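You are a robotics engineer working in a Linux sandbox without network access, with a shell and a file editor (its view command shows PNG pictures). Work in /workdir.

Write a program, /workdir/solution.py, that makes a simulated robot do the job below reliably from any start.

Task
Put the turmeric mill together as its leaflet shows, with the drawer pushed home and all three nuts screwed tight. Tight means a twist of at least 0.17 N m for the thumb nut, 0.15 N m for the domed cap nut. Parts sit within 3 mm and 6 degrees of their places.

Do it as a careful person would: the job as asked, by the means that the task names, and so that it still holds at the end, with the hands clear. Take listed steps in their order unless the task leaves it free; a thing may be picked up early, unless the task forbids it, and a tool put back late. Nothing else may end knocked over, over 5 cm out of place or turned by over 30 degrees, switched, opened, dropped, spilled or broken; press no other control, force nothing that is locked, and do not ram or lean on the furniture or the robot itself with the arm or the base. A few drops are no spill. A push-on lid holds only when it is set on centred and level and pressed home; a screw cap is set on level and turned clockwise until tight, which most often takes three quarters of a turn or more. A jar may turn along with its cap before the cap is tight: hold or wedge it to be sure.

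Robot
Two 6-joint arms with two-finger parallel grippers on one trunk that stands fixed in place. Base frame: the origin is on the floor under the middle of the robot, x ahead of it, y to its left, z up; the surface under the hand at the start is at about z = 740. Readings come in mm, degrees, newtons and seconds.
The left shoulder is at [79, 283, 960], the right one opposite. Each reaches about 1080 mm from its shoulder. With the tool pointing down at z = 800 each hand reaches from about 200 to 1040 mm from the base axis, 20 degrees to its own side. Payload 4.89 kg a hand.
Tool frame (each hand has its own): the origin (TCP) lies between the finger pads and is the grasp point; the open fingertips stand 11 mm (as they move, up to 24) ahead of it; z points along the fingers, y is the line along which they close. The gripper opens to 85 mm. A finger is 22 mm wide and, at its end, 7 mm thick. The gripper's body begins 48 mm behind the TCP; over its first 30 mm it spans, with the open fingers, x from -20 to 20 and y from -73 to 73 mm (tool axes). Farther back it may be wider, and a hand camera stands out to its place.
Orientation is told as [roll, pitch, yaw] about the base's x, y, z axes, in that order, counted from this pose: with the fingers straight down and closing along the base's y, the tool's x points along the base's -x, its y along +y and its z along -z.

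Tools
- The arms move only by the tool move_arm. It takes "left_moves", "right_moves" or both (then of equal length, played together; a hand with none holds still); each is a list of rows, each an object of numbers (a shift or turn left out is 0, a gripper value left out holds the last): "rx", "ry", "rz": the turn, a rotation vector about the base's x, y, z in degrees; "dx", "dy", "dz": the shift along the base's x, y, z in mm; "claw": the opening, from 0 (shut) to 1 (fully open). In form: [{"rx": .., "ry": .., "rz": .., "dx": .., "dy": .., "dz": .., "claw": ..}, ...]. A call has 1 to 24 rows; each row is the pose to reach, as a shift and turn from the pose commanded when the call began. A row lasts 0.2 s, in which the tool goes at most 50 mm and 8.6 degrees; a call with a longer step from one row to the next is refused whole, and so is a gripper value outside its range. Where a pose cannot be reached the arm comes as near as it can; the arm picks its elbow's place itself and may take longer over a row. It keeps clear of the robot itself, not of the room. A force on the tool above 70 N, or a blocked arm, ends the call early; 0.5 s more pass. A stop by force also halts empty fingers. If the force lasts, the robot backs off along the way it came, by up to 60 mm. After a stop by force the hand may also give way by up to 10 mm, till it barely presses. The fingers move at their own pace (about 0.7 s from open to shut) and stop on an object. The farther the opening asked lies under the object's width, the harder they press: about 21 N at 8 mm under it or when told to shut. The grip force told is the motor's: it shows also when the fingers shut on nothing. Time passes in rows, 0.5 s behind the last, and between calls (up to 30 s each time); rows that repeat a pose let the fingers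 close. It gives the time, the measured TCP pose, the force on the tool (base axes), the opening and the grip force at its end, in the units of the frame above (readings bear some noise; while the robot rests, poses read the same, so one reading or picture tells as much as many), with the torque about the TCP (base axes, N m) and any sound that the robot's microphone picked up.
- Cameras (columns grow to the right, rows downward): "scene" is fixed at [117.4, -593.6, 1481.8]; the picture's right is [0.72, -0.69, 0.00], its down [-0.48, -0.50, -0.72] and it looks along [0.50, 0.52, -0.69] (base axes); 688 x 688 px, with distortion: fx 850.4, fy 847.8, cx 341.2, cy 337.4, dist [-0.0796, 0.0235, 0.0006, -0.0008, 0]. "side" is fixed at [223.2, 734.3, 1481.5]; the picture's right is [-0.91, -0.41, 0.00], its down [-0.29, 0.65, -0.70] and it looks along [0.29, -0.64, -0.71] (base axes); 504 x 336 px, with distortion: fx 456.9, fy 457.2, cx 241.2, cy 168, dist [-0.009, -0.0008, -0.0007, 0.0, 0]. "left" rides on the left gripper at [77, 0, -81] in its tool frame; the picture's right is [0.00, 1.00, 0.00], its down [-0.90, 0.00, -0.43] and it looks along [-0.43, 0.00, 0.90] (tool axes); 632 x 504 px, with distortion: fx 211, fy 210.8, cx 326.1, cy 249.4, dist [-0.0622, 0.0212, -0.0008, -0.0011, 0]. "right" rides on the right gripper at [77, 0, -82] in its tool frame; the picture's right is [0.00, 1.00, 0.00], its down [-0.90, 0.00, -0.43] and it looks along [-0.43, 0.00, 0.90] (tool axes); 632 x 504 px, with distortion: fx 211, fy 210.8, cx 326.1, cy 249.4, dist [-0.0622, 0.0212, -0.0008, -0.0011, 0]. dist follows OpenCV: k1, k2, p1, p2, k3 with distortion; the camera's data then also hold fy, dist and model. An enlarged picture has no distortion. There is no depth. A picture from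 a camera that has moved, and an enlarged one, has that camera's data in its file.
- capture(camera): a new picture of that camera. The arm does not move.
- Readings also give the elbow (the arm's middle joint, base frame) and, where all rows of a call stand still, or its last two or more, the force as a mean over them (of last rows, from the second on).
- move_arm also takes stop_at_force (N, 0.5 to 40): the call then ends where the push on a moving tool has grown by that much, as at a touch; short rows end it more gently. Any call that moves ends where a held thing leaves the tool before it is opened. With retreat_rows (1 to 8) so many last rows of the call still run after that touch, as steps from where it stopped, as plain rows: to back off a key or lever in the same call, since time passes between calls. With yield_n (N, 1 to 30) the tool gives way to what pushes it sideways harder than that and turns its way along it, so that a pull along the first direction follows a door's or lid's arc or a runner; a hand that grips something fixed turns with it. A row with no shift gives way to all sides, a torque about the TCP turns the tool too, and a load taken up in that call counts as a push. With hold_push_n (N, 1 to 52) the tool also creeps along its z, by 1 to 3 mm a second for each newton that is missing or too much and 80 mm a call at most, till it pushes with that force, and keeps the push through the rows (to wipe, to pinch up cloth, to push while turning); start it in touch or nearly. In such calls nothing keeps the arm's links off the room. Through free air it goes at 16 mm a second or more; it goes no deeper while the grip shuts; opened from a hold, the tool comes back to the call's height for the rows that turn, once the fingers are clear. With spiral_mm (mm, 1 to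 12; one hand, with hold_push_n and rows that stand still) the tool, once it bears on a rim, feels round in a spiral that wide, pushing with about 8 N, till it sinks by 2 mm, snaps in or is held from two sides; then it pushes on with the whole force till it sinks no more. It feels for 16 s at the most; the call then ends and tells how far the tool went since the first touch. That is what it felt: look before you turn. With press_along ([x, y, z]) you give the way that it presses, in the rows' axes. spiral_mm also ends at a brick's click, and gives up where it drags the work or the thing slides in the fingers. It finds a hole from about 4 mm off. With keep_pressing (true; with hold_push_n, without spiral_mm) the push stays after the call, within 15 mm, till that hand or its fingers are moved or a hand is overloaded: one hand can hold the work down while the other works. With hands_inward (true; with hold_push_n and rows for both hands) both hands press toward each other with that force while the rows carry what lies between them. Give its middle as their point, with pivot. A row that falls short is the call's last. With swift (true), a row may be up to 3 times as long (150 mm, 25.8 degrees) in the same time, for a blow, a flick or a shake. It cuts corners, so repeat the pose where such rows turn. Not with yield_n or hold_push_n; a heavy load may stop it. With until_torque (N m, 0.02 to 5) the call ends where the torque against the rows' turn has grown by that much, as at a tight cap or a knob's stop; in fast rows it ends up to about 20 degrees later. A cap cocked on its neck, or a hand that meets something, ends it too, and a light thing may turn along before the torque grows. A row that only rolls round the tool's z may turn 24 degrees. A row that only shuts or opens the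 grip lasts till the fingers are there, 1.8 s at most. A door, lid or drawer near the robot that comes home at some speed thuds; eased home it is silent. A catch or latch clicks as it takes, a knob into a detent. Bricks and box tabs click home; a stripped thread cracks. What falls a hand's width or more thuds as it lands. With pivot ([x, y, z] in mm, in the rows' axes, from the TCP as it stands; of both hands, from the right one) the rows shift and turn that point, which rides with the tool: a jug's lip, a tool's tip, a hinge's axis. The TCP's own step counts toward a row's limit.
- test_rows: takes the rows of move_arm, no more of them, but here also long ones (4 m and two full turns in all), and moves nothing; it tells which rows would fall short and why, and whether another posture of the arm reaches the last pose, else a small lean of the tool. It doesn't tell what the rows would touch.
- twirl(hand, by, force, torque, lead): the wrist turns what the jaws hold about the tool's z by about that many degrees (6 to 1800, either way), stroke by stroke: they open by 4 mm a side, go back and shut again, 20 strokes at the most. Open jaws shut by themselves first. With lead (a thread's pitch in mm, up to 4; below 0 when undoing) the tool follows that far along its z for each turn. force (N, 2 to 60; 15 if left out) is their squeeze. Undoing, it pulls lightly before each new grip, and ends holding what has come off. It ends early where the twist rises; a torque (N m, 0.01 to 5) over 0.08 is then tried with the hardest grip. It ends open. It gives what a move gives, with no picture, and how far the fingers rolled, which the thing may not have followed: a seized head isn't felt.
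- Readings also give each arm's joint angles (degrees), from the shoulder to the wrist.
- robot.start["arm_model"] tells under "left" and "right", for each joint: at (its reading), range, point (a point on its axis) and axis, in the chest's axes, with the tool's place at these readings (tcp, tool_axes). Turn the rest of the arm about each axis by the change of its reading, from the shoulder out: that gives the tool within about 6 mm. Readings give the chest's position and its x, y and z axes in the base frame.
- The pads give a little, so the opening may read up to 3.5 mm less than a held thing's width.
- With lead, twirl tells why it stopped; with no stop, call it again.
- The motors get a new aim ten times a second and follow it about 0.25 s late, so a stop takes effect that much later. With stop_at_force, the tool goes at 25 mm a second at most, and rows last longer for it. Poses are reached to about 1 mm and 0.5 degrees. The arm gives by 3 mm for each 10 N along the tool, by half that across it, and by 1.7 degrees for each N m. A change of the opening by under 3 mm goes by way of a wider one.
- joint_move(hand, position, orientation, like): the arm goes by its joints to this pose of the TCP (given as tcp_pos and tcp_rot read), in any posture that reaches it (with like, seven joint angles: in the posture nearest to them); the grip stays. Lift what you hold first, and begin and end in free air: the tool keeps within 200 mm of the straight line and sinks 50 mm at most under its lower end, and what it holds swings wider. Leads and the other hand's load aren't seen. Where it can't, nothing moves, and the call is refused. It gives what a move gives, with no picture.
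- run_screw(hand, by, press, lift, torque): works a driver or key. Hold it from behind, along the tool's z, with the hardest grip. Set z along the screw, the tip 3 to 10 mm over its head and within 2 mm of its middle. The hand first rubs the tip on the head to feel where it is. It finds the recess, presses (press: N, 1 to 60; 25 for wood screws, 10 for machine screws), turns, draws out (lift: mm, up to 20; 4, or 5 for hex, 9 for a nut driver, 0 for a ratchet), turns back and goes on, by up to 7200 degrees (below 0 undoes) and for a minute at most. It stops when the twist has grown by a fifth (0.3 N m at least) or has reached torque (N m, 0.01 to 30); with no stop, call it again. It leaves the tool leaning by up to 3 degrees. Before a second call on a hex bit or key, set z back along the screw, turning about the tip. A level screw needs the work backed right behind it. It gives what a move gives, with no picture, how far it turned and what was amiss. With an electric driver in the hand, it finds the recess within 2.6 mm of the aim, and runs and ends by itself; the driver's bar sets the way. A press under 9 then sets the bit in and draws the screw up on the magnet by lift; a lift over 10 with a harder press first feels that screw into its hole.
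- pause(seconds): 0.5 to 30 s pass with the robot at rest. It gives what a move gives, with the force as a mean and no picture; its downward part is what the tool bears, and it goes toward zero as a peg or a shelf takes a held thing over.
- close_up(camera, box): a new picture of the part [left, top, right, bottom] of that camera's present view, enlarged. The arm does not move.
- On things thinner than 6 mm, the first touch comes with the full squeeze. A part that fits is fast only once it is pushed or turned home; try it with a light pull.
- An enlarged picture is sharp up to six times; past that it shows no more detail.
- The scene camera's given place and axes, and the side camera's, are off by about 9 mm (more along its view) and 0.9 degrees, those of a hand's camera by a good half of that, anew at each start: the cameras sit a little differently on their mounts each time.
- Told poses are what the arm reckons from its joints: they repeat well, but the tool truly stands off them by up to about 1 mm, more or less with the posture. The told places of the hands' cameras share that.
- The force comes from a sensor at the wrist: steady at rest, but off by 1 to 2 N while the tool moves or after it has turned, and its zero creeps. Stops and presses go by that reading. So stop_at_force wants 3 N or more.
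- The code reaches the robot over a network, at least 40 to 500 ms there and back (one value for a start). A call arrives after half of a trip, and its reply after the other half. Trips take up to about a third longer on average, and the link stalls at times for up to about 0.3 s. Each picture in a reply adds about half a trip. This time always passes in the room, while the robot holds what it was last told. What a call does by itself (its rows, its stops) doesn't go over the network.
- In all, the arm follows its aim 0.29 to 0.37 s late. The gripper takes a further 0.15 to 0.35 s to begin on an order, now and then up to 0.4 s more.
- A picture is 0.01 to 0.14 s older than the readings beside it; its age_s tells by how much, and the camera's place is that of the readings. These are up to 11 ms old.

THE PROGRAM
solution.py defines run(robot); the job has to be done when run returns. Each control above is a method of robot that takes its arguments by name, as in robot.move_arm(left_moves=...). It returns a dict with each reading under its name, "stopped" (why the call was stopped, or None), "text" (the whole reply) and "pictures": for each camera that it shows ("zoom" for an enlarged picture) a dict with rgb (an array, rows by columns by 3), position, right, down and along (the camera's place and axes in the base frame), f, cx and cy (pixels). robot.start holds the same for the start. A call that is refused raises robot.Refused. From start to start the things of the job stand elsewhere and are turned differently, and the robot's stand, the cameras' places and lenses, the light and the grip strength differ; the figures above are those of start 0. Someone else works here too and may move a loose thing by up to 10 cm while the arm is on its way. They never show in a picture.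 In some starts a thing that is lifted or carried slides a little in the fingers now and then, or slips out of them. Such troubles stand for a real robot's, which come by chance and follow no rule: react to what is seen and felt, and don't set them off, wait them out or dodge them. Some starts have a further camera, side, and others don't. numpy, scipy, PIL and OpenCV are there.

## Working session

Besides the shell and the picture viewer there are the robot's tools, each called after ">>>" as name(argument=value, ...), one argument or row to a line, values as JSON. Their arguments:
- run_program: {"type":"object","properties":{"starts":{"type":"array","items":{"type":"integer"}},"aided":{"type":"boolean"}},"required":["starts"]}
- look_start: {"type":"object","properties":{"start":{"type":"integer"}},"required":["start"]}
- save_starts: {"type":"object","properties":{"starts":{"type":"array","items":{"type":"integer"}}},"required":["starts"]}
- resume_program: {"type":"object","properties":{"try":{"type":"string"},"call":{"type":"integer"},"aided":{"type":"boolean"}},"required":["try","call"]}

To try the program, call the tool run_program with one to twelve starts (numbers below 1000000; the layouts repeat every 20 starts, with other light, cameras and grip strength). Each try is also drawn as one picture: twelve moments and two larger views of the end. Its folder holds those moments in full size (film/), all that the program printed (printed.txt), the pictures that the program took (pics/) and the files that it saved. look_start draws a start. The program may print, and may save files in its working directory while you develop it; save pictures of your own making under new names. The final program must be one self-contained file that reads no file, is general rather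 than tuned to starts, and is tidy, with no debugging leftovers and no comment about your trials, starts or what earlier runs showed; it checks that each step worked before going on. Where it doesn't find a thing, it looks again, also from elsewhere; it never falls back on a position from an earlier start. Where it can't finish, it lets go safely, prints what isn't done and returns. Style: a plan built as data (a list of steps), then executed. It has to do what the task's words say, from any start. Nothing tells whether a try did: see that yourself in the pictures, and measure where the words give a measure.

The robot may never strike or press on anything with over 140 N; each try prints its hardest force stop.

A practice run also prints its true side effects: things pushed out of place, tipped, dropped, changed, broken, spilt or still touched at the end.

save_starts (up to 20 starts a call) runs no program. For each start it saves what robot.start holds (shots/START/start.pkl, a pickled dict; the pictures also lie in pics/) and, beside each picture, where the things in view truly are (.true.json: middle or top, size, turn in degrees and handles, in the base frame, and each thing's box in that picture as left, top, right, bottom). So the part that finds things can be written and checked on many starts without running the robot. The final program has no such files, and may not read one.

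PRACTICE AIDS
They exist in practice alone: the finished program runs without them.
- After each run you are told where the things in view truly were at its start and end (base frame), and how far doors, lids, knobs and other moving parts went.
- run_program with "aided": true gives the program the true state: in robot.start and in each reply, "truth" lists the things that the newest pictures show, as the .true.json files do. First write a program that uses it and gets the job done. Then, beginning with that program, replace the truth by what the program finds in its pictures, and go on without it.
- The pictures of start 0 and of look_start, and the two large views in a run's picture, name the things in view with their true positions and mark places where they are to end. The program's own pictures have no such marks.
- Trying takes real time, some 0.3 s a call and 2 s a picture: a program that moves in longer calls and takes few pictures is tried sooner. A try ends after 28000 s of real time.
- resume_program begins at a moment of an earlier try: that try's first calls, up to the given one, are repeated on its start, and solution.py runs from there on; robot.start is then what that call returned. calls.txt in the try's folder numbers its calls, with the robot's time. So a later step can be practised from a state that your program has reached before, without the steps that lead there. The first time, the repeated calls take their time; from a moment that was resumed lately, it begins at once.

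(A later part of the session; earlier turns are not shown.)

```bash
cd /workdir/my; wc -l src/*.py; cat src/10_head.py src/20_shapes.py
```

```text
   92 src/10_head.py
  295 src/20_shapes.py
  346 src/30_vision.py
  277 src/40_arm.py
  374 src/50_bench.py
  392 src/60_job.py
   51 src/70_plan.py
 1827 total
"""Puts the turmeric mill together with two arms, guided by the hands' cameras and wrist sensors.

Lengths are in mm, angles in degrees, and heights are counted from the table top.
"""
from dataclasses import dataclass, replace
from functools import cache, cached_property
from itertools import islice, pairwise

import cv2
import numpy as np
from scipy.optimize import least_squares
from scipy.spatial import cKDTree
from scipy.spatial.transform import Rotation

TABLE = 740.0
UP = np.array([0.0, 0.0, 1.0])


class Trouble(Exception):
    """A step did not work, and may be tried again."""


class Dropped(Trouble):
    """A part has left the fingers."""


# ---------------------------------------------------------------- geometry

def heading(angle):
    return np.array([np.cos(np.radians(angle)), np.sin(np.radians(angle)), 0.0])


def bearing(vector):
    return float(np.degrees(np.arctan2(vector[1], vector[0])))


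def wrap(angle, period=360.0):
    return (angle + period / 2) % period - period / 2


def spin(angle):
    return np.column_stack([heading(angle), heading(angle + 90), UP])


def gap(a, b):
    """Distance as seen from above."""
    return float(np.hypot(a[0] - b[0], a[1] - b[1]))


def at_height(point, z):
    return np.array([point[0], point[1], z], float)


def line(a, b, step=3.0):
    """Samples of a straight edge, each a point and a direction."""
    a, b = np.array(a, float), np.array(b, float)
    length = np.linalg.norm(b - a)
    count = max(2, round(length / step))
    share = (np.arange(count) + 0.5) / count
    return np.hstack([a + np.outer(share, b - a), np.tile((b - a) / length, (count, 1))])


def arc(radius, z, x=0.0, y=0.0, start=0.0, end=360.0, step=3.0):
    """Samples of a level round edge, each a point and a direction."""
    count = max(round((end - start) / 22.5), round(radius * np.radians(end - start) / step))
    angles = start + (end - start) * (np.arange(count) + 0.5) / count
    return np.array([[*(heading(a) * radius + [x, y, z]), *heading(a + 90)] for a in angles])


def frame(x0, x1, y0, y1, z, step=3.0):
    corners = [(x0, y0, z), (x1, y0, z), (x1, y1, z), (x0, y1, z)]
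    return np.vstack([line(corners[i - 1], corners[i], step) for i in range(4)])


def slab(x0, x1, y0, y1, z, step=5.0):
    """Points that cover a level rectangle."""
    xs, ys = (np.linspace(a, b, int(np.ceil((b - a) / step)) + 1) for a, b in ((x0, x1), (y0, y1)))
    return np.array([(x, y, z) for x in xs for y in ys], float)


def disc(radius, z, x=0.0, y=0.0, inner=0.0, step=5.0):
    """Points that cover a level disc or ring."""
    radii = np.linspace(inner, radius, int(np.ceil((radius - inner) / step)) + 1)
    return np.vstack([arc(r, z, x, y, step=step)[:, :3] for r in radii])


def moved(samples, turn, shift):
    """Points, or edge samples, taken into another frame."""
    parts = [samples[:, :3] @ turn.T + shift]
    return np.hstack(parts + [samples[:, 3:] @ turn.T] if samples.shape[1] > 3 else parts)


# ---------------------------------------------------------------- the parts

@dataclass(frozen=True)
class Grip:
    """How the fingers take a part."""
    spot: tuple            # where the TCP goes, in the part's frame
    width: float
    opening: float
    turns: tuple = tuple(range(0, 360, 10))    # the hand's possible yaws, counted from the part's
    pitch: float = 0.0


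@dataclass(frozen=True, eq=False)
class Round:
    """A round part as a solid, by which it is known and gripped when it has fallen over."""
    corners: tuple         # (radius, height) round its section, from the foot outward and up
    waist: float           # the height along its axis at which the fingers take it then
    tilts: tuple = (90, 180)    # at which it may come to rest

    @cached_property
    def skin(self):
        corners = [(radius, 0, z) for radius, z in self.corners]
        rings = np.vstack([corners] + [line(a, b, 5)[:, :3] for a, b in pairwise(corners)])
        return np.vstack([arc(radius, z, step=5)[:, :3] for radius, _, z in rings])

    def holds(self, points):
        radii, heights = np.array(self.corners).T
        return np.hypot(points[..., 0], points[..., 1]) < np.interp(points[..., 2], heights, radii, 0, 0) - 0.3

    def creases(self, eye):
        """Samples of the edges and the skyline that show from this point."""
        corners, found = np.array(self.corners, float), []
        bands = np.roll(corners, -1, 0) - corners
        bands /= np.linalg.norm(bands, axis=1, keepdims=True)
        for (radius, z), below, above in zip(corners, np.roll(bands, 1, 0), bands):
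            rim = arc(radius, z, step=1.5)
            outward = ((eye - rim[:, :3]) * np.cross(rim[:, 3:], UP)).sum(1)
            first, second = (rise * outward > spread * (eye[2] - z) for spread, rise in (below, above))
            found.append(rim[((first != second) | first & (below @ above < 0.8)) & (radius > 0)])
        for (r0, z0), (r1, z1) in pairwise(self.corners):
            cosine = (r0 + (r1 - r0) / (z1 - z0) * (eye[2] - z0)) / max(gap(eye, (0, 0)), 1) if z1 > z0 else 1
            for side in (1, -1) if abs(cosine) < 1 else ():
                way = heading(bearing(eye) + side * np.degrees(np.arccos(cosine)))
                found.append(line(way * r0 + z0 * UP, way * r1 + z1 * UP, 1.5))
        samples = np.vstack(found)
        rays = (eye - samples[:, :3]) / np.linalg.norm(eye - samples[:, :3], axis=1, keepdims=True)
        return samples[~self.holds(samples[:, :3] + np.arange(1.0, 30)[:, None, None] * rays).any(0)]

    def outline(self, eye, tilt):
        """Level edge samples, on a few levels, that look from this point like its edges when it rests at this tilt."""
        turn, shift = self.resting(tilt)
        samples = moved(self.creases((eye - shift) @ turn), turn, shift)
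        rays = (samples[:, :3] - eye) / (samples[:, 2:3] - eye[2])
        points, ways = samples[:, :3] - rays * wrap(samples[:, 2:3], 2), samples[:, 3:] - rays * samples[:, 5:]
        return np.hstack([points.round(3), ways / (np.linalg.norm(ways, axis=1, keepdims=True) + 1e-9)])

    def resting(self, tilt):
        """The turn and shift that lay it on the table with its top tipped toward x and its waist over the origin."""
        turn = Rotation.from_euler('y', tilt, degrees=True).as_matrix()
        return turn, at_height(-self.waist * turn[:, 2], -(self.skin @ turn[2]).min())

    def waist_height(self, tilt):
        return float(moved(self.waist * UP[None], *self.resting(tilt))[0, 2])


@dataclass(frozen=True, eq=False)
class Shape:
    """What a kind of part looks like, standing upright with its foot at the origin."""
    name: str
    edges: np.ndarray      # edges that show from any side above
    paint: str
    painted: np.ndarray    # points that have that paint
    blocks: tuple          # the tops of convex pieces that together enclose it
    grip: Grip = None
    drums: tuple = ()      # (x, radius, bottom, top) of round pieces, whose outline depends on the view
    period: float = 0.0    # the turn after which it looks the same; 0 if it is round
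    match: float = 0.4     # the least score at which it counts as seen
    round: Round = None
    tilt: float = 0.0

    @cached_property
    def grips(self):
        return (self.grip,)

    @cached_property
    def rests(self):
        """The shapes that it may have after a fall, the upright one first."""
        return (self, *(fallen(self, tilt) for tilt in (self.round.tilts if self.round else ())))

    def outline(self, eye):
        """Edge samples as seen from this point."""
        found = [self.edges]
        for x, radius, bottom, top in self.drums:
            toward = bearing(eye - [x, 0, 0])
            half = np.degrees(np.arccos(min(0.9, radius / max(gap(eye, (x, 0)), 1.0))))
            found.append(arc(radius, top, x, 0, step=max(radius / 8, 0.7)))
            if bottom < 4:
                found.append(arc(radius, bottom, x, 0, toward - half, toward + half, 2.0))
            for side in (half, -half):
                foot = heading(toward + side) * radius + [x, 0, 0]
                found.append(line(foot + bottom * UP, foot + top * UP, 5.0))
                found[-1][:, 3:] = heading(bearing(eye - foot))    # looks just like an upright edge from there
        return np.vstack(found)

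    @cached_property
    def solid(self):
        return np.vstack(self.blocks)

    @cached_property
    def surround(self):
        """Points on the table a little way round it."""
        points = disc(self.radius + 18, 0)
        distance = cKDTree(self.solid[:, :2]).query(points[:, :2])[0]
        return points[(distance > 10) & (distance < 19)]

    @cached_property
    def radius(self):
        return float(np.hypot(self.solid[:, 0], self.solid[:, 1]).max())

    @cached_property
    def height(self):
        return float(self.solid[:, 2].max())


class BoxShape(Shape):
    def outline(self, eye):
        """The top plate's edges, and those under it that it doesn't hide."""
        low = np.vstack([frame(-half, half, -half, half, z, 10) for half, z in ((PLATE, 60.5), (75, 12), (75, 0))])
        for z in (62, BOX_TOP):
            crossing = low[:, :2] + (eye[:2] - low[:, :2]) * (z - low[:, 2:3]) / (eye[2] - low[:, 2:3])
            low = low[np.abs(crossing).max(1) > PLATE + (z == BOX_TOP)]
        return np.vstack([self.edges, low])


@dataclass(frozen=True, eq=False)
class Fallen(Shape):
    """A round part that has fallen over, with its top tipped toward its x."""
    upright: Shape = None

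    @property
    def rests(self):
        return self.upright.rests

    def outline(self, eye):
        return self.round.outline(eye, self.tilt)

    @cached_property
    def next_tilt(self):
        """How it rests after it has been turned toward upright as far as a hand can do it in one go."""
        return 90 * ((self.tilt - 15) // 90)

    @cached_property
    def grips(self):
        """The plain grip, and one that leans so that the fingers clear the table both before and after that turn."""
        pitches = (self.tilt - self.next_tilt) * np.array([1, -2]) / 3
        cosines, sines = np.cos(np.radians(pitches)), np.sin(np.radians(pitches))
        heights = np.array([self.round.waist_height(tilt) for tilt in (self.tilt, self.next_tilt)])
        room = np.minimum(heights, 20) - [2, -2] - 11 * np.abs(sines)
        aside = np.clip(np.linalg.solve(np.column_stack([cosines, -sines]), room)[1], -7, 7)
        back = tip_reach(self.grip.width) - ((room + aside * sines) / cosines).min()
        spot = (back * sines[0] - aside * cosines[0], 0, heights[0] + back * cosines[0] + aside * sines[0])
        return self.grip, replace(self.grip, spot=spot, turns=(180,), pitch=pitches[0])


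@cache
def fallen(upright, tilt):
    if tilt == 0:
        return upright
    body, grip = upright.round, upright.grip
    skin, waist = moved(body.skin, *body.resting(tilt)), body.waist_height(tilt)
    inside = moved(body.skin * [0.85, 0.85, 1], *body.resting(tilt))
    grip = replace(grip, spot=(0, 0, max(waist - 8, 2.5) + tip_reach(grip.width)), turns=(0, 180))
    shape = Fallen(upright.name, None, upright.paint, inside[inside[:, 2] > waist][::4].round(), (skin,), grip,
                   period=360, round=body, tilt=tilt, upright=upright)
    return replace(shape, edges=shape.outline(200 * UP))


BOX_TOP, PLATE = 77.1, 71.82
STUD = 79.2

BOX = BoxShape(
    'box', np.vstack([frame(-PLATE, PLATE, -PLATE, PLATE, BOX_TOP, 5), arc(24.56, BOX_TOP)]),
    'brown', disc(62, BOX_TOP, inner=32, step=10),
    (slab(-72, 72, -72, 72, BOX_TOP), frame(-75, 75, -75, 75, 12, 5)[:, :3], disc(3, 94, 56, 56), disc(3, 94, -56, -56)),
    period=90)
DRAWER = Shape(
    'drawer', np.vstack([frame(-27.9, 27.9, -31, 55.4, 34), frame(-24, 24, -31, 51.4, 34),
                         frame(-35.7, 35.7, -38.8, -31, 42.6)]),
    'brass', slab(-3, 3, -55, -49, 24, 3),
    (slab(-28, 28, -31, 55, 34), slab(-36, 36, -39, -31, 43), slab(-7, 7, -56, -39, 28)),
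    Grip((0, -35, 36), 71.4, 81, (90, 270)), period=360, match=0.33)
RING = Shape(
    'ring burr', np.vstack([arc(22.6, 30.4), arc(19.3, 30.4)]),
    'grey', arc(21, 30.4)[:, :3], (disc(24, 30),), Grip((0, 0, 41.5), 47, 66),
    round=Round(((16, 0), (22.6, 0), (23.8, 1.3), (23.8, 29.1), (22.6, 30.4), (19.3, 30.4)), 15))
SHAFT = Shape(
    'burr shaft', arc(14.2, 1.2, step=3),
    'dark', disc(12, 1.2, inner=6, step=3), (disc(15, 25), disc(6, 126)), Grip((0, 0, 97), 11.5, 40),
    drums=((0, 6, 26, 102.5), (0, 2.9, 113, 125)), match=0.33,
    round=Round(((0, 0), (14.6, 0), (6, 25), (6, 102.5), (5, 102.5), (5, 111), (2.9, 111), (2.9, 126), (0, 126)), 48, (95.3,)))
HOPPER = Shape(
    'hopper', np.vstack([arc(40, 52), arc(36, 52, step=6)] + [
        samples for side, turn in ((1, 0), (-1, 180)) for samples in (
            arc(11.4, 4, side * STUD, 0, turn - 125, turn + 125, 2), arc(3.9, 4, side * STUD),
            line((side * 50, 8, 4), (side * 70, 8, 4)), line((side * 50, -8, 4), (side * 70, -8, 4)))]),
    'brass', np.vstack([arc(37, 52, step=10)[:, :3], slab(55, 73, -4, 4, 4), slab(-73, -55, -4, 4, 4)]),
    (disc(40, 52), slab(-90, 90, -11, 11, 4)),
    Grip((0, 0, 48.6), 79.3, 85, (*range(-50, 51, 10), *range(130, 231, 10)), -30), period=180)
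THUMB_NUT = Shape(
    'thumb nut', np.vstack([arc(11.1, 16, step=2), arc(3.3, 16)]),
    'grey', disc(9, 16, inner=6, step=3), (disc(12, 16),), Grip((0, 0, 29), 23.3, 40), match=0.65,
    round=Round(((3.3, 0), (8.4, 0), (8.4, 3.5), (11.3, 3.5), (11.3, 16), (3.3, 16)), 10))
LID = Shape(
    'lid', np.vstack([arc(41, 9), arc(13.7, 25.6), arc(6.5, 25.6)]),
    'brown', disc(36, 9, inner=20, step=8), (disc(41, 11), disc(14, 26)), Grip((0, 0, 38), 27.5, 45))
COLLAR = Shape(
    'collar', np.vstack([arc(20, 12.5), arc(6.6, 12.5)]),
    'black', disc(17, 12.5, inner=10, step=4), (disc(20, 13),), Grip((0, 0, 25.5), 39.5, 56),
    drums=((0, 20, 0, 12),), match=0.5, round=Round(((6.6, 0), (20, 0), (20, 12.5), (6.6, 12.5)), 6.25, (90,)))
CRANK = Shape(
    'crank', np.vstack([arc(12, 10, step=2), line((14, 7.3, 4), (60, 7.3, 4)),
                        line((14, -7.3, 4), (60, -7.3, 4)), arc(12.2, 26, 76.5)]),
    'black', np.vstack([slab(14, 56, -3, 3, 4), arc(8.5, 10)[:, :3]]),
    (disc(12, 10), slab(0, 84, -7, 7, 5), disc(12, 37, 76)), Grip((24, 0, 26.3), 14, 32, (0, 180)),
    drums=((0, 12, 0, 10),), period=360, match=0.45)
CRANK_ARM = replace(CRANK, edges=CRANK.edges[CRANK.edges[:, 0] > 13], painted=slab(20, 56, -3, 3, 4), drums=())
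CAP_NUT = Shape(
    'cap nut', arc(11.2, 14.5, step=3),
    'brass', disc(9, 14.5, step=3), (disc(12, 21),), Grip((0, 0, 28), 23.3, 40), drums=((0, 11.2, 1, 14.5),),
    round=Round(((3.3, 0), (8.4, 0), (8.4, 3.5), (11.3, 3.5), (11.3, 15), (9, 18.3), (5, 20.3), (0, 21)), 9,
                (90, 120, 135, 150, 165, 180)))

LOOSE_PARTS = (HOPPER, DRAWER, LID, CRANK, RING, COLLAR, SHAFT, CAP_NUT, THUMB_NUT, THUMB_NUT)


@dataclass(eq=False)
class Part:
    """One part, with the place of its foot as far as that is known."""
    shape: Shape
    place: np.ndarray = None
    yaw: float = 0.0
    score: float = 0.0     # how well it matched the picture
    clarity: float = 0.0   # the same, by its outline alone
    fitted: bool = False
    last: np.ndarray = None    # where it was when it got lost
    slides: int = 0        # how often it has seemed to slide in the fingers

    def lose(self, near):
        self.place, self.last = None, near

    def world(self, samples):
        return moved(np.atleast_2d(np.asarray(samples, float)), spin(self.yaw), self.place)

    def point(self, x, y, z):
        return self.world([x, y, z])[0]

    def local(self, points):
        return (points - self.place) @ spin(self.yaw)


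# ---------------------------------------------------------------- the hand

TILT = np.radians(25.5)
CAMERA_AXES = np.array([[0, -np.cos(TILT), -np.sin(TILT)], [1, 0, 0], [0, -np.sin(TILT), np.cos(TILT)]])
CAMERA_PLACE = np.array([77.0, 0.0, -81.0])
FULL_OPEN = 85.0
PAD_EDGES = np.vstack([
    samples for y in (42.65, -42.65) for samples in (
        line((-5, y, 11.35), (5, y, 11.35), 0.8), line((-11, y, -13.65), (-11, y, 4.35), 1.5),
        line((9.77, y + np.sign(y), 9.35), (9.77, y + 5.5 * np.sign(y), 9.35), 0.6))])


def tip_reach(opening):
    """How far the fingertips stand ahead of the TCP."""
    return -32.3 + np.sqrt(57.15 ** 2 - (opening / 2 - 5.5) ** 2)


def gripper_blocks(opening):
    """Points on each finger and on the palm, in tool axes."""
    rings = [slab(-half, half, opening / 2, opening / 2 + thick, tip_reach(opening) - back, 7)
             for back, half, thick in ((0, 11, 7), (8, 11, 9), (17, 11, 14), (27, 13, 19), (37, 14, 26), (48, 16, 31))]
    span = 63 + 10 * opening / FULL_OPEN
    rings.append(slab(-18, 18, opening / 2, (opening / 2 + 31 + span) / 2 + 3, tip_reach(opening) - 60, 7))
    palm = [slab(-20, 20, -span, span, z, 12) for z in (-48, -63, -78)] + [arc(38, -68, step=12)[:, :3]]
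    return [np.vstack(rings), np.vstack(rings) * [1, -1, 1], np.vstack(palm)]


@cache
def hand_points(opening):
    """Points on the gripper, the camera and the wrist, in tool axes."""
    wrist = [arc(45, z, step=14)[:, :3] for z in (-80, -105, -135, -165, -195)]
    camera = [slab(50, 102, -26, 26, z, 13) for z in (-70, -95)]
    return np.vstack(gripper_blocks(opening) + wrist + camera)
```

```bash
cd /workdir/my; cat src/30_vision.py
```

```text
# ---------------------------------------------------------------- seeing

TALLEST = 270.0


def ramp(value, zero, one):
    return np.clip((value - zero) / (one - zero), 0, 1)


def sample(image, pixels, smooth=cv2.INTER_LINEAR):
    pixels = pixels.astype(np.float32)
    return cv2.remap(image, pixels[..., 0], pixels[..., 1], smooth)


def robust(errors, scale):
    """Errors reshaped so that a least-squares fit pays little heed to the large ones."""
    return np.sign(errors) * scale * np.sqrt(np.log1p((errors / scale) ** 2))


class View:
    """A picture from a hand's camera, with the tool's pose when it was taken."""

    def __init__(self, picture, tcp, opening, mount):
        self.rgb = picture['rgb']
        self.focal, self.middle = picture['f'], np.array([picture['cx'], picture['cy']])
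        axes = np.column_stack([picture['right'], picture['down'], picture['along']])
        self.tool = Rotation.from_matrix(axes).as_matrix() @ CAMERA_AXES.T
        self.tcp, self.opening, self.mount = np.array(tcp, float), opening, mount

    def camera(self, mount=None):
        mount = self.mount if mount is None else mount
        turn = Rotation.from_rotvec(mount[3:6], degrees=True).as_matrix()
        return self.tcp + self.tool @ (CAMERA_PLACE + mount[:3]), self.tool @ CAMERA_AXES @ turn

    def project(self, points, mount=None):
        eye, axes = self.camera(mount)
        seen = (points[..., :3] - eye) @ axes
        return seen[..., :2] / np.maximum(seen[..., 2:], 5.0) * self.focal + self.middle

    def scale(self, point):
        """Pixels to a millimetre at this point."""
        eye, axes = self.camera()
        return self.focal / max((point[:3] - eye) @ axes[:, 2], 5.0)

    def ground(self):
        """The stretch of table in the picture, as its lowest and highest x and y."""
        eye, axes = self.camera()
        rows, columns = self.rgb.shape[:2]
        corners = np.array([(0, 0), (columns, 0), (0, rows), (columns, rows)])
        rays = np.column_stack([(corners - self.middle) / self.focal, np.ones(4)]) @ axes.T
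        spots = eye + rays * ((eye[2] - TABLE) / np.maximum(-rays[:, 2:], 0.6))
        return spots[:, :2].min(0), spots[:, :2].max(0)

    def cover(self, blocks, grow=0):
        """A mask of the pixels that these convex blocks take up."""
        mask = np.zeros(self.rgb.shape[:2], np.uint8)
        for block in blocks:
            pixels = np.clip(self.project(block), -1e4, 1e4).astype(np.int32)
            cv2.fillConvexPoly(mask, cv2.convexHull(pixels), 1)
        return cv2.dilate(mask, np.ones((2 * grow + 1,) * 2, np.uint8))

    def unhidden(self, parts=()):
        """1 where neither a finger nor one of these parts is in the way, else 0."""
        blocks = [moved(block, self.tool, self.tcp) for block in gripper_blocks(self.opening)]
        blocks += [part.world(np.vstack([block, block * [1, 1, 0]])) for part in parts for block in part.shape.blocks]
        mask = 1 - self.cover(blocks, 3).astype(np.float32)
        mask[:4] = mask[-4:] = mask[:, :4] = mask[:, -4:] = 0
        return mask

    @cached_property
    def tones(self):
        """Brightness and two colour differences, weighted so that shadows make weak edges."""
        red, green, blue = cv2.split(cv2.GaussianBlur(np.sqrt(self.rgb.astype(np.float32) / 255), (0, 0), 0.8))
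        return cv2.merge([(red + green + blue) * 0.58, (red - green) * 1.8, (green - blue) * 1.8])

    @cached_property
    def paints(self):
        """How much each pixel has of each paint, judged against the colour of the table's wood."""
        red, green, blue = cv2.split(np.log(cv2.GaussianBlur(self.rgb.astype(np.float32), (0, 0), 1.0) + 8))
        redness, warmth = red - green, green - blue
        wood = (warmth > 0.25) & (warmth < 0.75) & (redness > 0.03) & (redness < 0.8 * warmth)
        if wood.mean() < 0.01:
            wood[:] = True
        redness = redness - float(np.median(redness[wood]))
        warmth = warmth / max(float(np.median(warmth[wood])), 0.25)
        light = green - float(np.median(green[wood]))
        brown = ramp(redness + 0.35 * (1 - warmth), 0.07, 0.14) * ramp(warmth, 0.25, 0.4)
        return {
            'grey': ramp(warmth, 0.72, 0.52) * ramp(light, -0.75, -0.45),
            'black': ramp(warmth, 0.8, 0.6) * ramp(light, -0.25, -0.5),
            'dark': ramp(warmth, 1.15, 0.9) * ramp(light, -0.15, -0.4),
            'brass': ramp(warmth, 1.3, 1.7),
            'brown': brown,
            'wood': ramp(warmth, 0.58, 0.72) * ramp(warmth, 1.5, 1.3) * ramp(light, -0.9, -0.6) * (1 - brown),
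        }

    def edge_profiles(self, samples, reach, mount=None):
        """Each sample's pixel and normal, and the strength of an edge at each offset along that normal."""
        pixels = self.project(samples, mount)
        along = self.project(samples[:, :3] + 0.1 * samples[:, 3:], mount) - pixels
        along /= np.linalg.norm(along, axis=1, keepdims=True) + 1e-9
        normals = along[:, ::-1] * [-1, 1]
        offsets = np.arange(-np.ceil(reach) - 1, np.ceil(reach) + 1.1, 0.5)
        across = pixels[:, None] + normals[:, None] * offsets[:, None]
        tones = np.mean([sample(self.tones, across + along[:, None] * k, cv2.INTER_CUBIC) for k in range(-2, 3)], 0)
        return pixels, normals, offsets[1:-1], np.linalg.norm(tones[:, 2:] - tones[:, :-2], axis=2)

    def find_edges(self, samples, reach, mask, mount=None):
        """The clearest edge within reach of each sample: pixels, normals, and weights (0 where none shows)."""
        pixels, normals, offsets, strength = self.edge_profiles(samples, reach, mount)
        left, peak, right = strength[:, :-2], strength[:, 1:-1], strength[:, 2:]
        merit = peak * (peak >= left) * (peak >= right) * np.exp(-(offsets[1:-1] / reach) ** 2)
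        pick = np.arange(len(samples)), merit.argmax(1)
        bend = np.minimum(left[pick] - 2 * peak[pick] + right[pick], -1e-9)
        shift = offsets[1:-1][pick[1]] + 0.25 * (left[pick] - right[pick]) / bend * (merit[pick] > 0)
        weight = ramp(peak[pick], 0.008, 0.035) * (merit[pick] > 0) * sample(mask, pixels[None])[0]
        return pixels + normals * shift[:, None], normals, weight

    def edge_errors(self, samples, edges, mount=None):
        pixels, normals, weight = edges
        return ((self.project(samples, mount) - pixels) * normals).sum(1) * weight


def sweep(view, shape, edges, low, high, cell, yaws, mask, base):
    """How well the shape fits the picture at each cell between low and high: its best score and yaw there."""
    pad = int(shape.radius / cell) + 3
    columns, rows = ((high - low) / cell).astype(int) + 1
    xs, ys = low[0] + cell * np.arange(-pad, columns + pad), low[1] + cell * np.arange(-pad, rows + pad)
    blur = max(0.4 * cell * view.scale(at_height((low + high) / 2, base)), 0.3)
    layers = cv2.GaussianBlur(np.dstack([view.tones, view.paints[shape.paint]]), (0, 0), blur)
    stride = 3 if cell > 2 else 1
    edges, painted = edges[::stride], shape.painted[::stride]

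    @cache
    def level(z):
        pixels = view.project(np.dstack(np.broadcast_arrays(xs[None], ys[:, None], base + z)))
        flat, seen = sample(layers, pixels), cv2.erode(sample(mask, pixels), np.ones((3, 3), np.uint8))
        gx, gy = (cv2.Sobel(flat[..., :3], cv2.CV_32F, i, 1 - i) / 8 for i in (1, 0))
        straight, slanted = (gy * gy - gx * gx).sum(2), (-2 * gx * gy).sum(2)
        weight = seen / (np.hypot(straight, slanted) + 0.02 ** 2)
        return straight * weight, slanted * weight, flat[..., 3] * seen

    @cache
    def votes(z, direction):
        if direction is None:
            return level(z)[2] * (0.35 / len(painted))
        cosine, sine, _ = heading(2 * direction) * 0.65 / len(edges)
        return level(z)[0] * float(cosine) + level(z)[1] * float(sine)

    scores = np.zeros((len(yaws), rows, columns), np.float32)
    points = np.vstack([edges[:, :3], painted])
    directions = np.degrees(np.arctan2(edges[:, 4], edges[:, 3]))
    for total, yaw in zip(scores, yaws):
        spots = np.round((points @ spin(yaw).T)[:, :2] / cell).astype(int) + pad
        kinds = list(np.round((directions + yaw) / 15) * 15 % 180) + [None] * len(painted)
        for (column, row), z, kind in zip(spots, points[:, 2], kinds):
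            total += votes(z, kind)[row:row + rows, column:column + columns]
    return scores.max(0), np.asarray(yaws, float)[scores.argmax(0)]


def fit_pose(view, samples_at, guess, spread, mask, reaches=(1.5, 0.8)):
    """Adjusts the numbers in guess till the edge samples that they give lie on the picture's edges."""
    values = np.array(guess, float)
    scale = view.scale(samples_at(values).mean(0))
    for reach in reaches:
        reach = max(reach * scale, 1.5)
        edges = view.find_edges(samples_at(values), reach, mask)
        values = least_squares(lambda v: np.r_[robust(view.edge_errors(samples_at(v), edges), reach / 4),
                                               (v - guess) / spread], values, max_nfev=12).x
    return values


def support(view, samples, mask):
    """The share of the samples that lie on an edge, and the share that is in view."""
    slack = max(0.6 * view.scale(samples.mean(0)), 1.0)
    pixels, _, offsets, strength = view.edge_profiles(samples, 3 * slack)
    near = strength[:, np.abs(offsets) <= slack].max(1)
    seen = sample(mask, pixels[None])[0]
    clear = ramp(near, 0.01, 0.04) * ramp(near / (strength.max(1) + 1e-6), 0.3, 0.8)
    return float((clear * seen).sum() / max(seen.sum(), 1.0)), float(seen.mean())


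def paint_share(view, paint, points, mask):
    pixels = view.project(points)[None]
    seen = sample(mask, pixels)
    return float((sample(view.paints[paint], pixels) * seen).sum() / max(seen.sum(), 1.0))


def measure(view, guess, mask, slack=3.0):
    """The part as it stands in the picture, found within slack of the guess, with a score up to 1."""
    shape, z = guess.shape, guess.place[2]
    cell = max(0.6, slack / 12)
    turns = np.arange(-1.5 * slack, 1.51 * slack, 1.5 * cell) / shape.radius if shape.period else np.zeros(1)
    yaws = guess.yaw + np.degrees(turns)
    outline, low = shape.outline(guess.local(view.camera()[0])), guess.place[:2] - slack
    scores, best_yaws = sweep(view, shape, outline, low, low + 2 * slack, cell, yaws, mask, z)
    row, column = np.unravel_index(scores.argmax(), scores.shape)
    start = [*(low + cell * np.array([column, row])), best_yaws[row, column]]
    x, y, yaw = fit_pose(view, lambda v: moved(outline, spin(v[2]), [v[0], v[1], z]), start,
                         [3, 3, 3 if shape.period else 0.01], mask)
    part = Part(shape, np.array([x, y, z]), yaw)
    edges, seen = support(view, part.world(outline), mask)
    paint = paint_share(view, shape.paint, part.world(shape.painted), mask)
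    part.clarity = edges * ramp(seen, 0.2, 0.6)
    part.score = part.clarity * (0.2 + 0.8 * ramp(paint, 0.1, 0.7))
    return part


def peaks(view, shape, low, high, cell, mask, base, count):
    """Rough guesses at such a part between low and high, the likeliest first."""
    low, high = np.maximum(low, view.ground()[0]), np.minimum(high, view.ground()[1])
    if (high <= low).any():
        return
    yaws = np.arange(0, shape.period, 140 * cell / shape.radius) if shape.period else [0]
    scores, best_yaws = sweep(view, shape, shape.edges, low, high, cell, yaws, mask, base)
    for _ in range(count):
        row, column = np.unravel_index(scores.argmax(), scores.shape)
        if scores[row, column] > 0.2:
            place = at_height(low + cell * np.array([column, row]), base)
            yield Part(shape, place, best_yaws[row, column], float(scores[row, column]))
        cv2.circle(scores, (int(column), int(row)), int(15 / cell), 0, -1)


def find_part(views, shape, others, base, near=np.zeros(2), reach=2000.0):
    """The best match for such a part on the table, apart from the others, or None."""
    masks = [view.unhidden(others) for view in views]
    taken = cKDTree(np.vstack([part.world(part.shape.solid)[:, :2] for part in others] + [(1e4, 0)]))
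    guesses = [guess for view, mask in zip(views, masks) for guess in
               peaks(view, shape, near[:2] - reach, near[:2] + reach, 2.5 if shape.period else 1.3, mask, base, 4)]
    found, tried = [], []
    for guess in sorted(guesses, key=lambda guess: -guess.score):
        if len(tried) == 6 or any(gap(guess.place, old.place) < 4 and abs(wrap(guess.yaw - old.yaw)) < 9
                                  for old in tried):
            continue
        tried.append(guess)
        sights = []
        for view, mask in zip(views, masks):
            if sample(mask, view.project(guess.world(shape.edges))[None]).mean() > 0.6:
                part = measure(view, guess, mask, 4.0)
                around = paint_share(view, 'wood', part.world(shape.surround), mask)
                part.score *= 0.1 + 0.9 * ramp(around, 0.45, 0.8)
                sights.append(part)
        if sights:
            part = max(sights, key=lambda sight: sight.score)
            overlap = np.mean(taken.query(part.world(shape.solid)[:, :2])[0] < 3)
            part.score = (part.score + np.mean([sight.score for sight in sights])) / 2 * ramp(overlap, 0.6, 0.3)
            found.append(part)
    best = max(found, key=lambda part: part.score, default=None)
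    return best if best and best.score > shape.match else None


def find_strays(view, shape, others, base):
    """Spots with the part's paint on them and bare table round them, the clearest first."""
    cell, (low, high) = 2.0, view.ground()
    xs, ys = (np.arange(a, b, cell) for a, b in zip(low, high))
    pixels = view.project(np.dstack(np.broadcast_arrays(xs[None], ys[:, None], base + 10)))
    seen = sample(view.unhidden(others), pixels)
    paint, odd = sample(view.paints[shape.paint], pixels) * seen, (1 - sample(view.paints['wood'], pixels)) * seen
    wide = 2 * int(min(shape.rests[0].radius, 45) * 1.5 / cell) + 9
    scores = cv2.blur(paint, (7, 7)) * ramp(cv2.blur(odd, (wide, wide)), 0.7, 0.4)
    while scores.max() > 0.15:
        row, column = np.unravel_index(scores.argmax(), scores.shape)
        yield np.array([xs[column], ys[row], base])
        cv2.circle(scores, (int(column), int(row)), int(30 / cell), 0, -1)


def find_resting(view, shape, near, others):
    """The part near this spot, in whichever way of resting explains most of a picture from straight above, or None."""
    mask, found = view.unhidden(others), []
    for rest in shape.rests:
        low, high = near[:2] - rest.radius - 5, near[:2] + rest.radius + 5
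        found += [measure(view, guess, mask) for guess in peaks(view, rest, low, high, 1.0, mask, near[2], 1)]
    found = [part for part in found if part.score > part.shape.match]
    return max(found, key=lambda part: part.score, default=None)


def find_box(view, near=np.zeros(2), reach=2000.0):
    """The box in a picture whose camera may sit a little off its told place, or None."""
    mask = view.unhidden()
    for guess in peaks(view, BOX, near[:2] - reach, near[:2] + reach, 4.0, mask, TABLE, 1):
        pose = fit_pose(view, lambda v: moved(BOX.edges, spin(v[3]), v[:3]), [*guess.place, guess.yaw],
                        [20, 20, 20, 10], mask, (8, 4, 2, 1))
        box = Part(BOX, pose[:3], pose[3])
        edges, seen = support(view, box.world(BOX.edges), mask)
        box.score = edges * seen * paint_share(view, 'brown', box.world(BOX.painted), mask)
        if box.score > 0.3:
            return box
    return None


def calibrate(box_views, boxes, finger_view):
    """The camera's mount and the box, fitted to the edges of the box and of the open fingers."""
    def box_edges(values):
        return moved(BOX.edges, spin(values[9]), values[6:9])

    def errors(values):
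        pairs = [(view, box_edges(values), found) for view, found in zip(box_views, edges)]
        pairs += [(finger_view, pads, pad_edges)] if pad_edges else []
        misses = [robust(view.edge_errors(samples, found, values[:6]), softness) for view, samples, found in pairs]
        return np.concatenate(misses + [values[:3] / 10, values[3:6] / 0.7, [(values[8] - TABLE) / 2]])

    pads = moved(PAD_EDGES, finger_view.tool, finger_view.tcp)
    yaws = [boxes[0].yaw + wrap(box.yaw - boxes[0].yaw, 90) for box in boxes]
    edges = [view.find_edges(moved(BOX.edges, spin(yaw), box.place), 3, view.unhidden())
             for view, box, yaw in zip(box_views, boxes, yaws)]
    pad_edges, softness = None, 5.0
    values = least_squares(errors, np.r_[np.zeros(6), boxes[0].place[:2], TABLE, yaws[0]]).x
    for reach in (14, 7, 3, 2):
        edges = [view.find_edges(box_edges(values), 3, view.unhidden(), values[:6]) for view in box_views]
        pad_edges = finger_view.find_edges(pads, reach, np.ones(finger_view.rgb.shape[:2], np.float32), values[:6])
        softness = max(reach / 8, 0.4)
        values = least_squares(errors, values).x
    return values[:6], Part(BOX, values[6:9], values[9])


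def opening_contrast(view, box):
    """How much less red the box's front wall is in the middle than at its ends; it is so where the drawer goes in."""
    def redness(x0, x1):
        wall = np.vstack([line((x0, -62, z), (x1, -62, z), 2) for z in (20, 25, 30, 35)])
        red, green, _ = np.median(sample(view.rgb, view.project(box.world(wall))[None])[0], 0) + 8.0
        return np.log(red / green)

    return float(min(redness(-56, -38), redness(38, 56)) - redness(-22, 22))


def map_clutter(views, parts):
    """Points on top of whatever is neither bare table nor a part, taken to be higher the wider it is."""
    cell = 5.0
    grid = np.dstack(np.broadcast_arrays(np.arange(150, 1150, cell)[None], np.arange(-800, 800, cell)[:, None], TABLE))
    framed, shown, wood = np.zeros((3, *grid.shape[:2]))
    for view in views:
        pixels = view.project(grid)
        clear = sample(view.unhidden(parts), pixels) > 0.99
        framed += sample(view.unhidden(), pixels) > 0.99
        shown += clear
        wood += clear * sample(view.paints['wood'], pixels)
    clutter = ((framed == 0) | (wood < 0.5 * shown)).astype(np.uint8)
    for operation, size in ((cv2.MORPH_OPEN, 2), (cv2.MORPH_CLOSE, 9), (cv2.MORPH_OPEN, 5)):
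        clutter = cv2.morphologyEx(clutter, operation, np.ones((size, size), np.uint8))
    count, regions, sizes, _ = cv2.connectedComponentsWithStats(1 - clutter)
    if count > 1:
        clutter = (regions != 1 + sizes[1:, cv2.CC_STAT_AREA].argmax()).astype(np.uint8)
    grid[..., 2] += np.minimum(20 + 2.6 * cell * cv2.distanceTransform(clutter, cv2.DIST_L2, 5), TALLEST)
    return grid[::2, ::2][clutter[::2, ::2] > 0]
```

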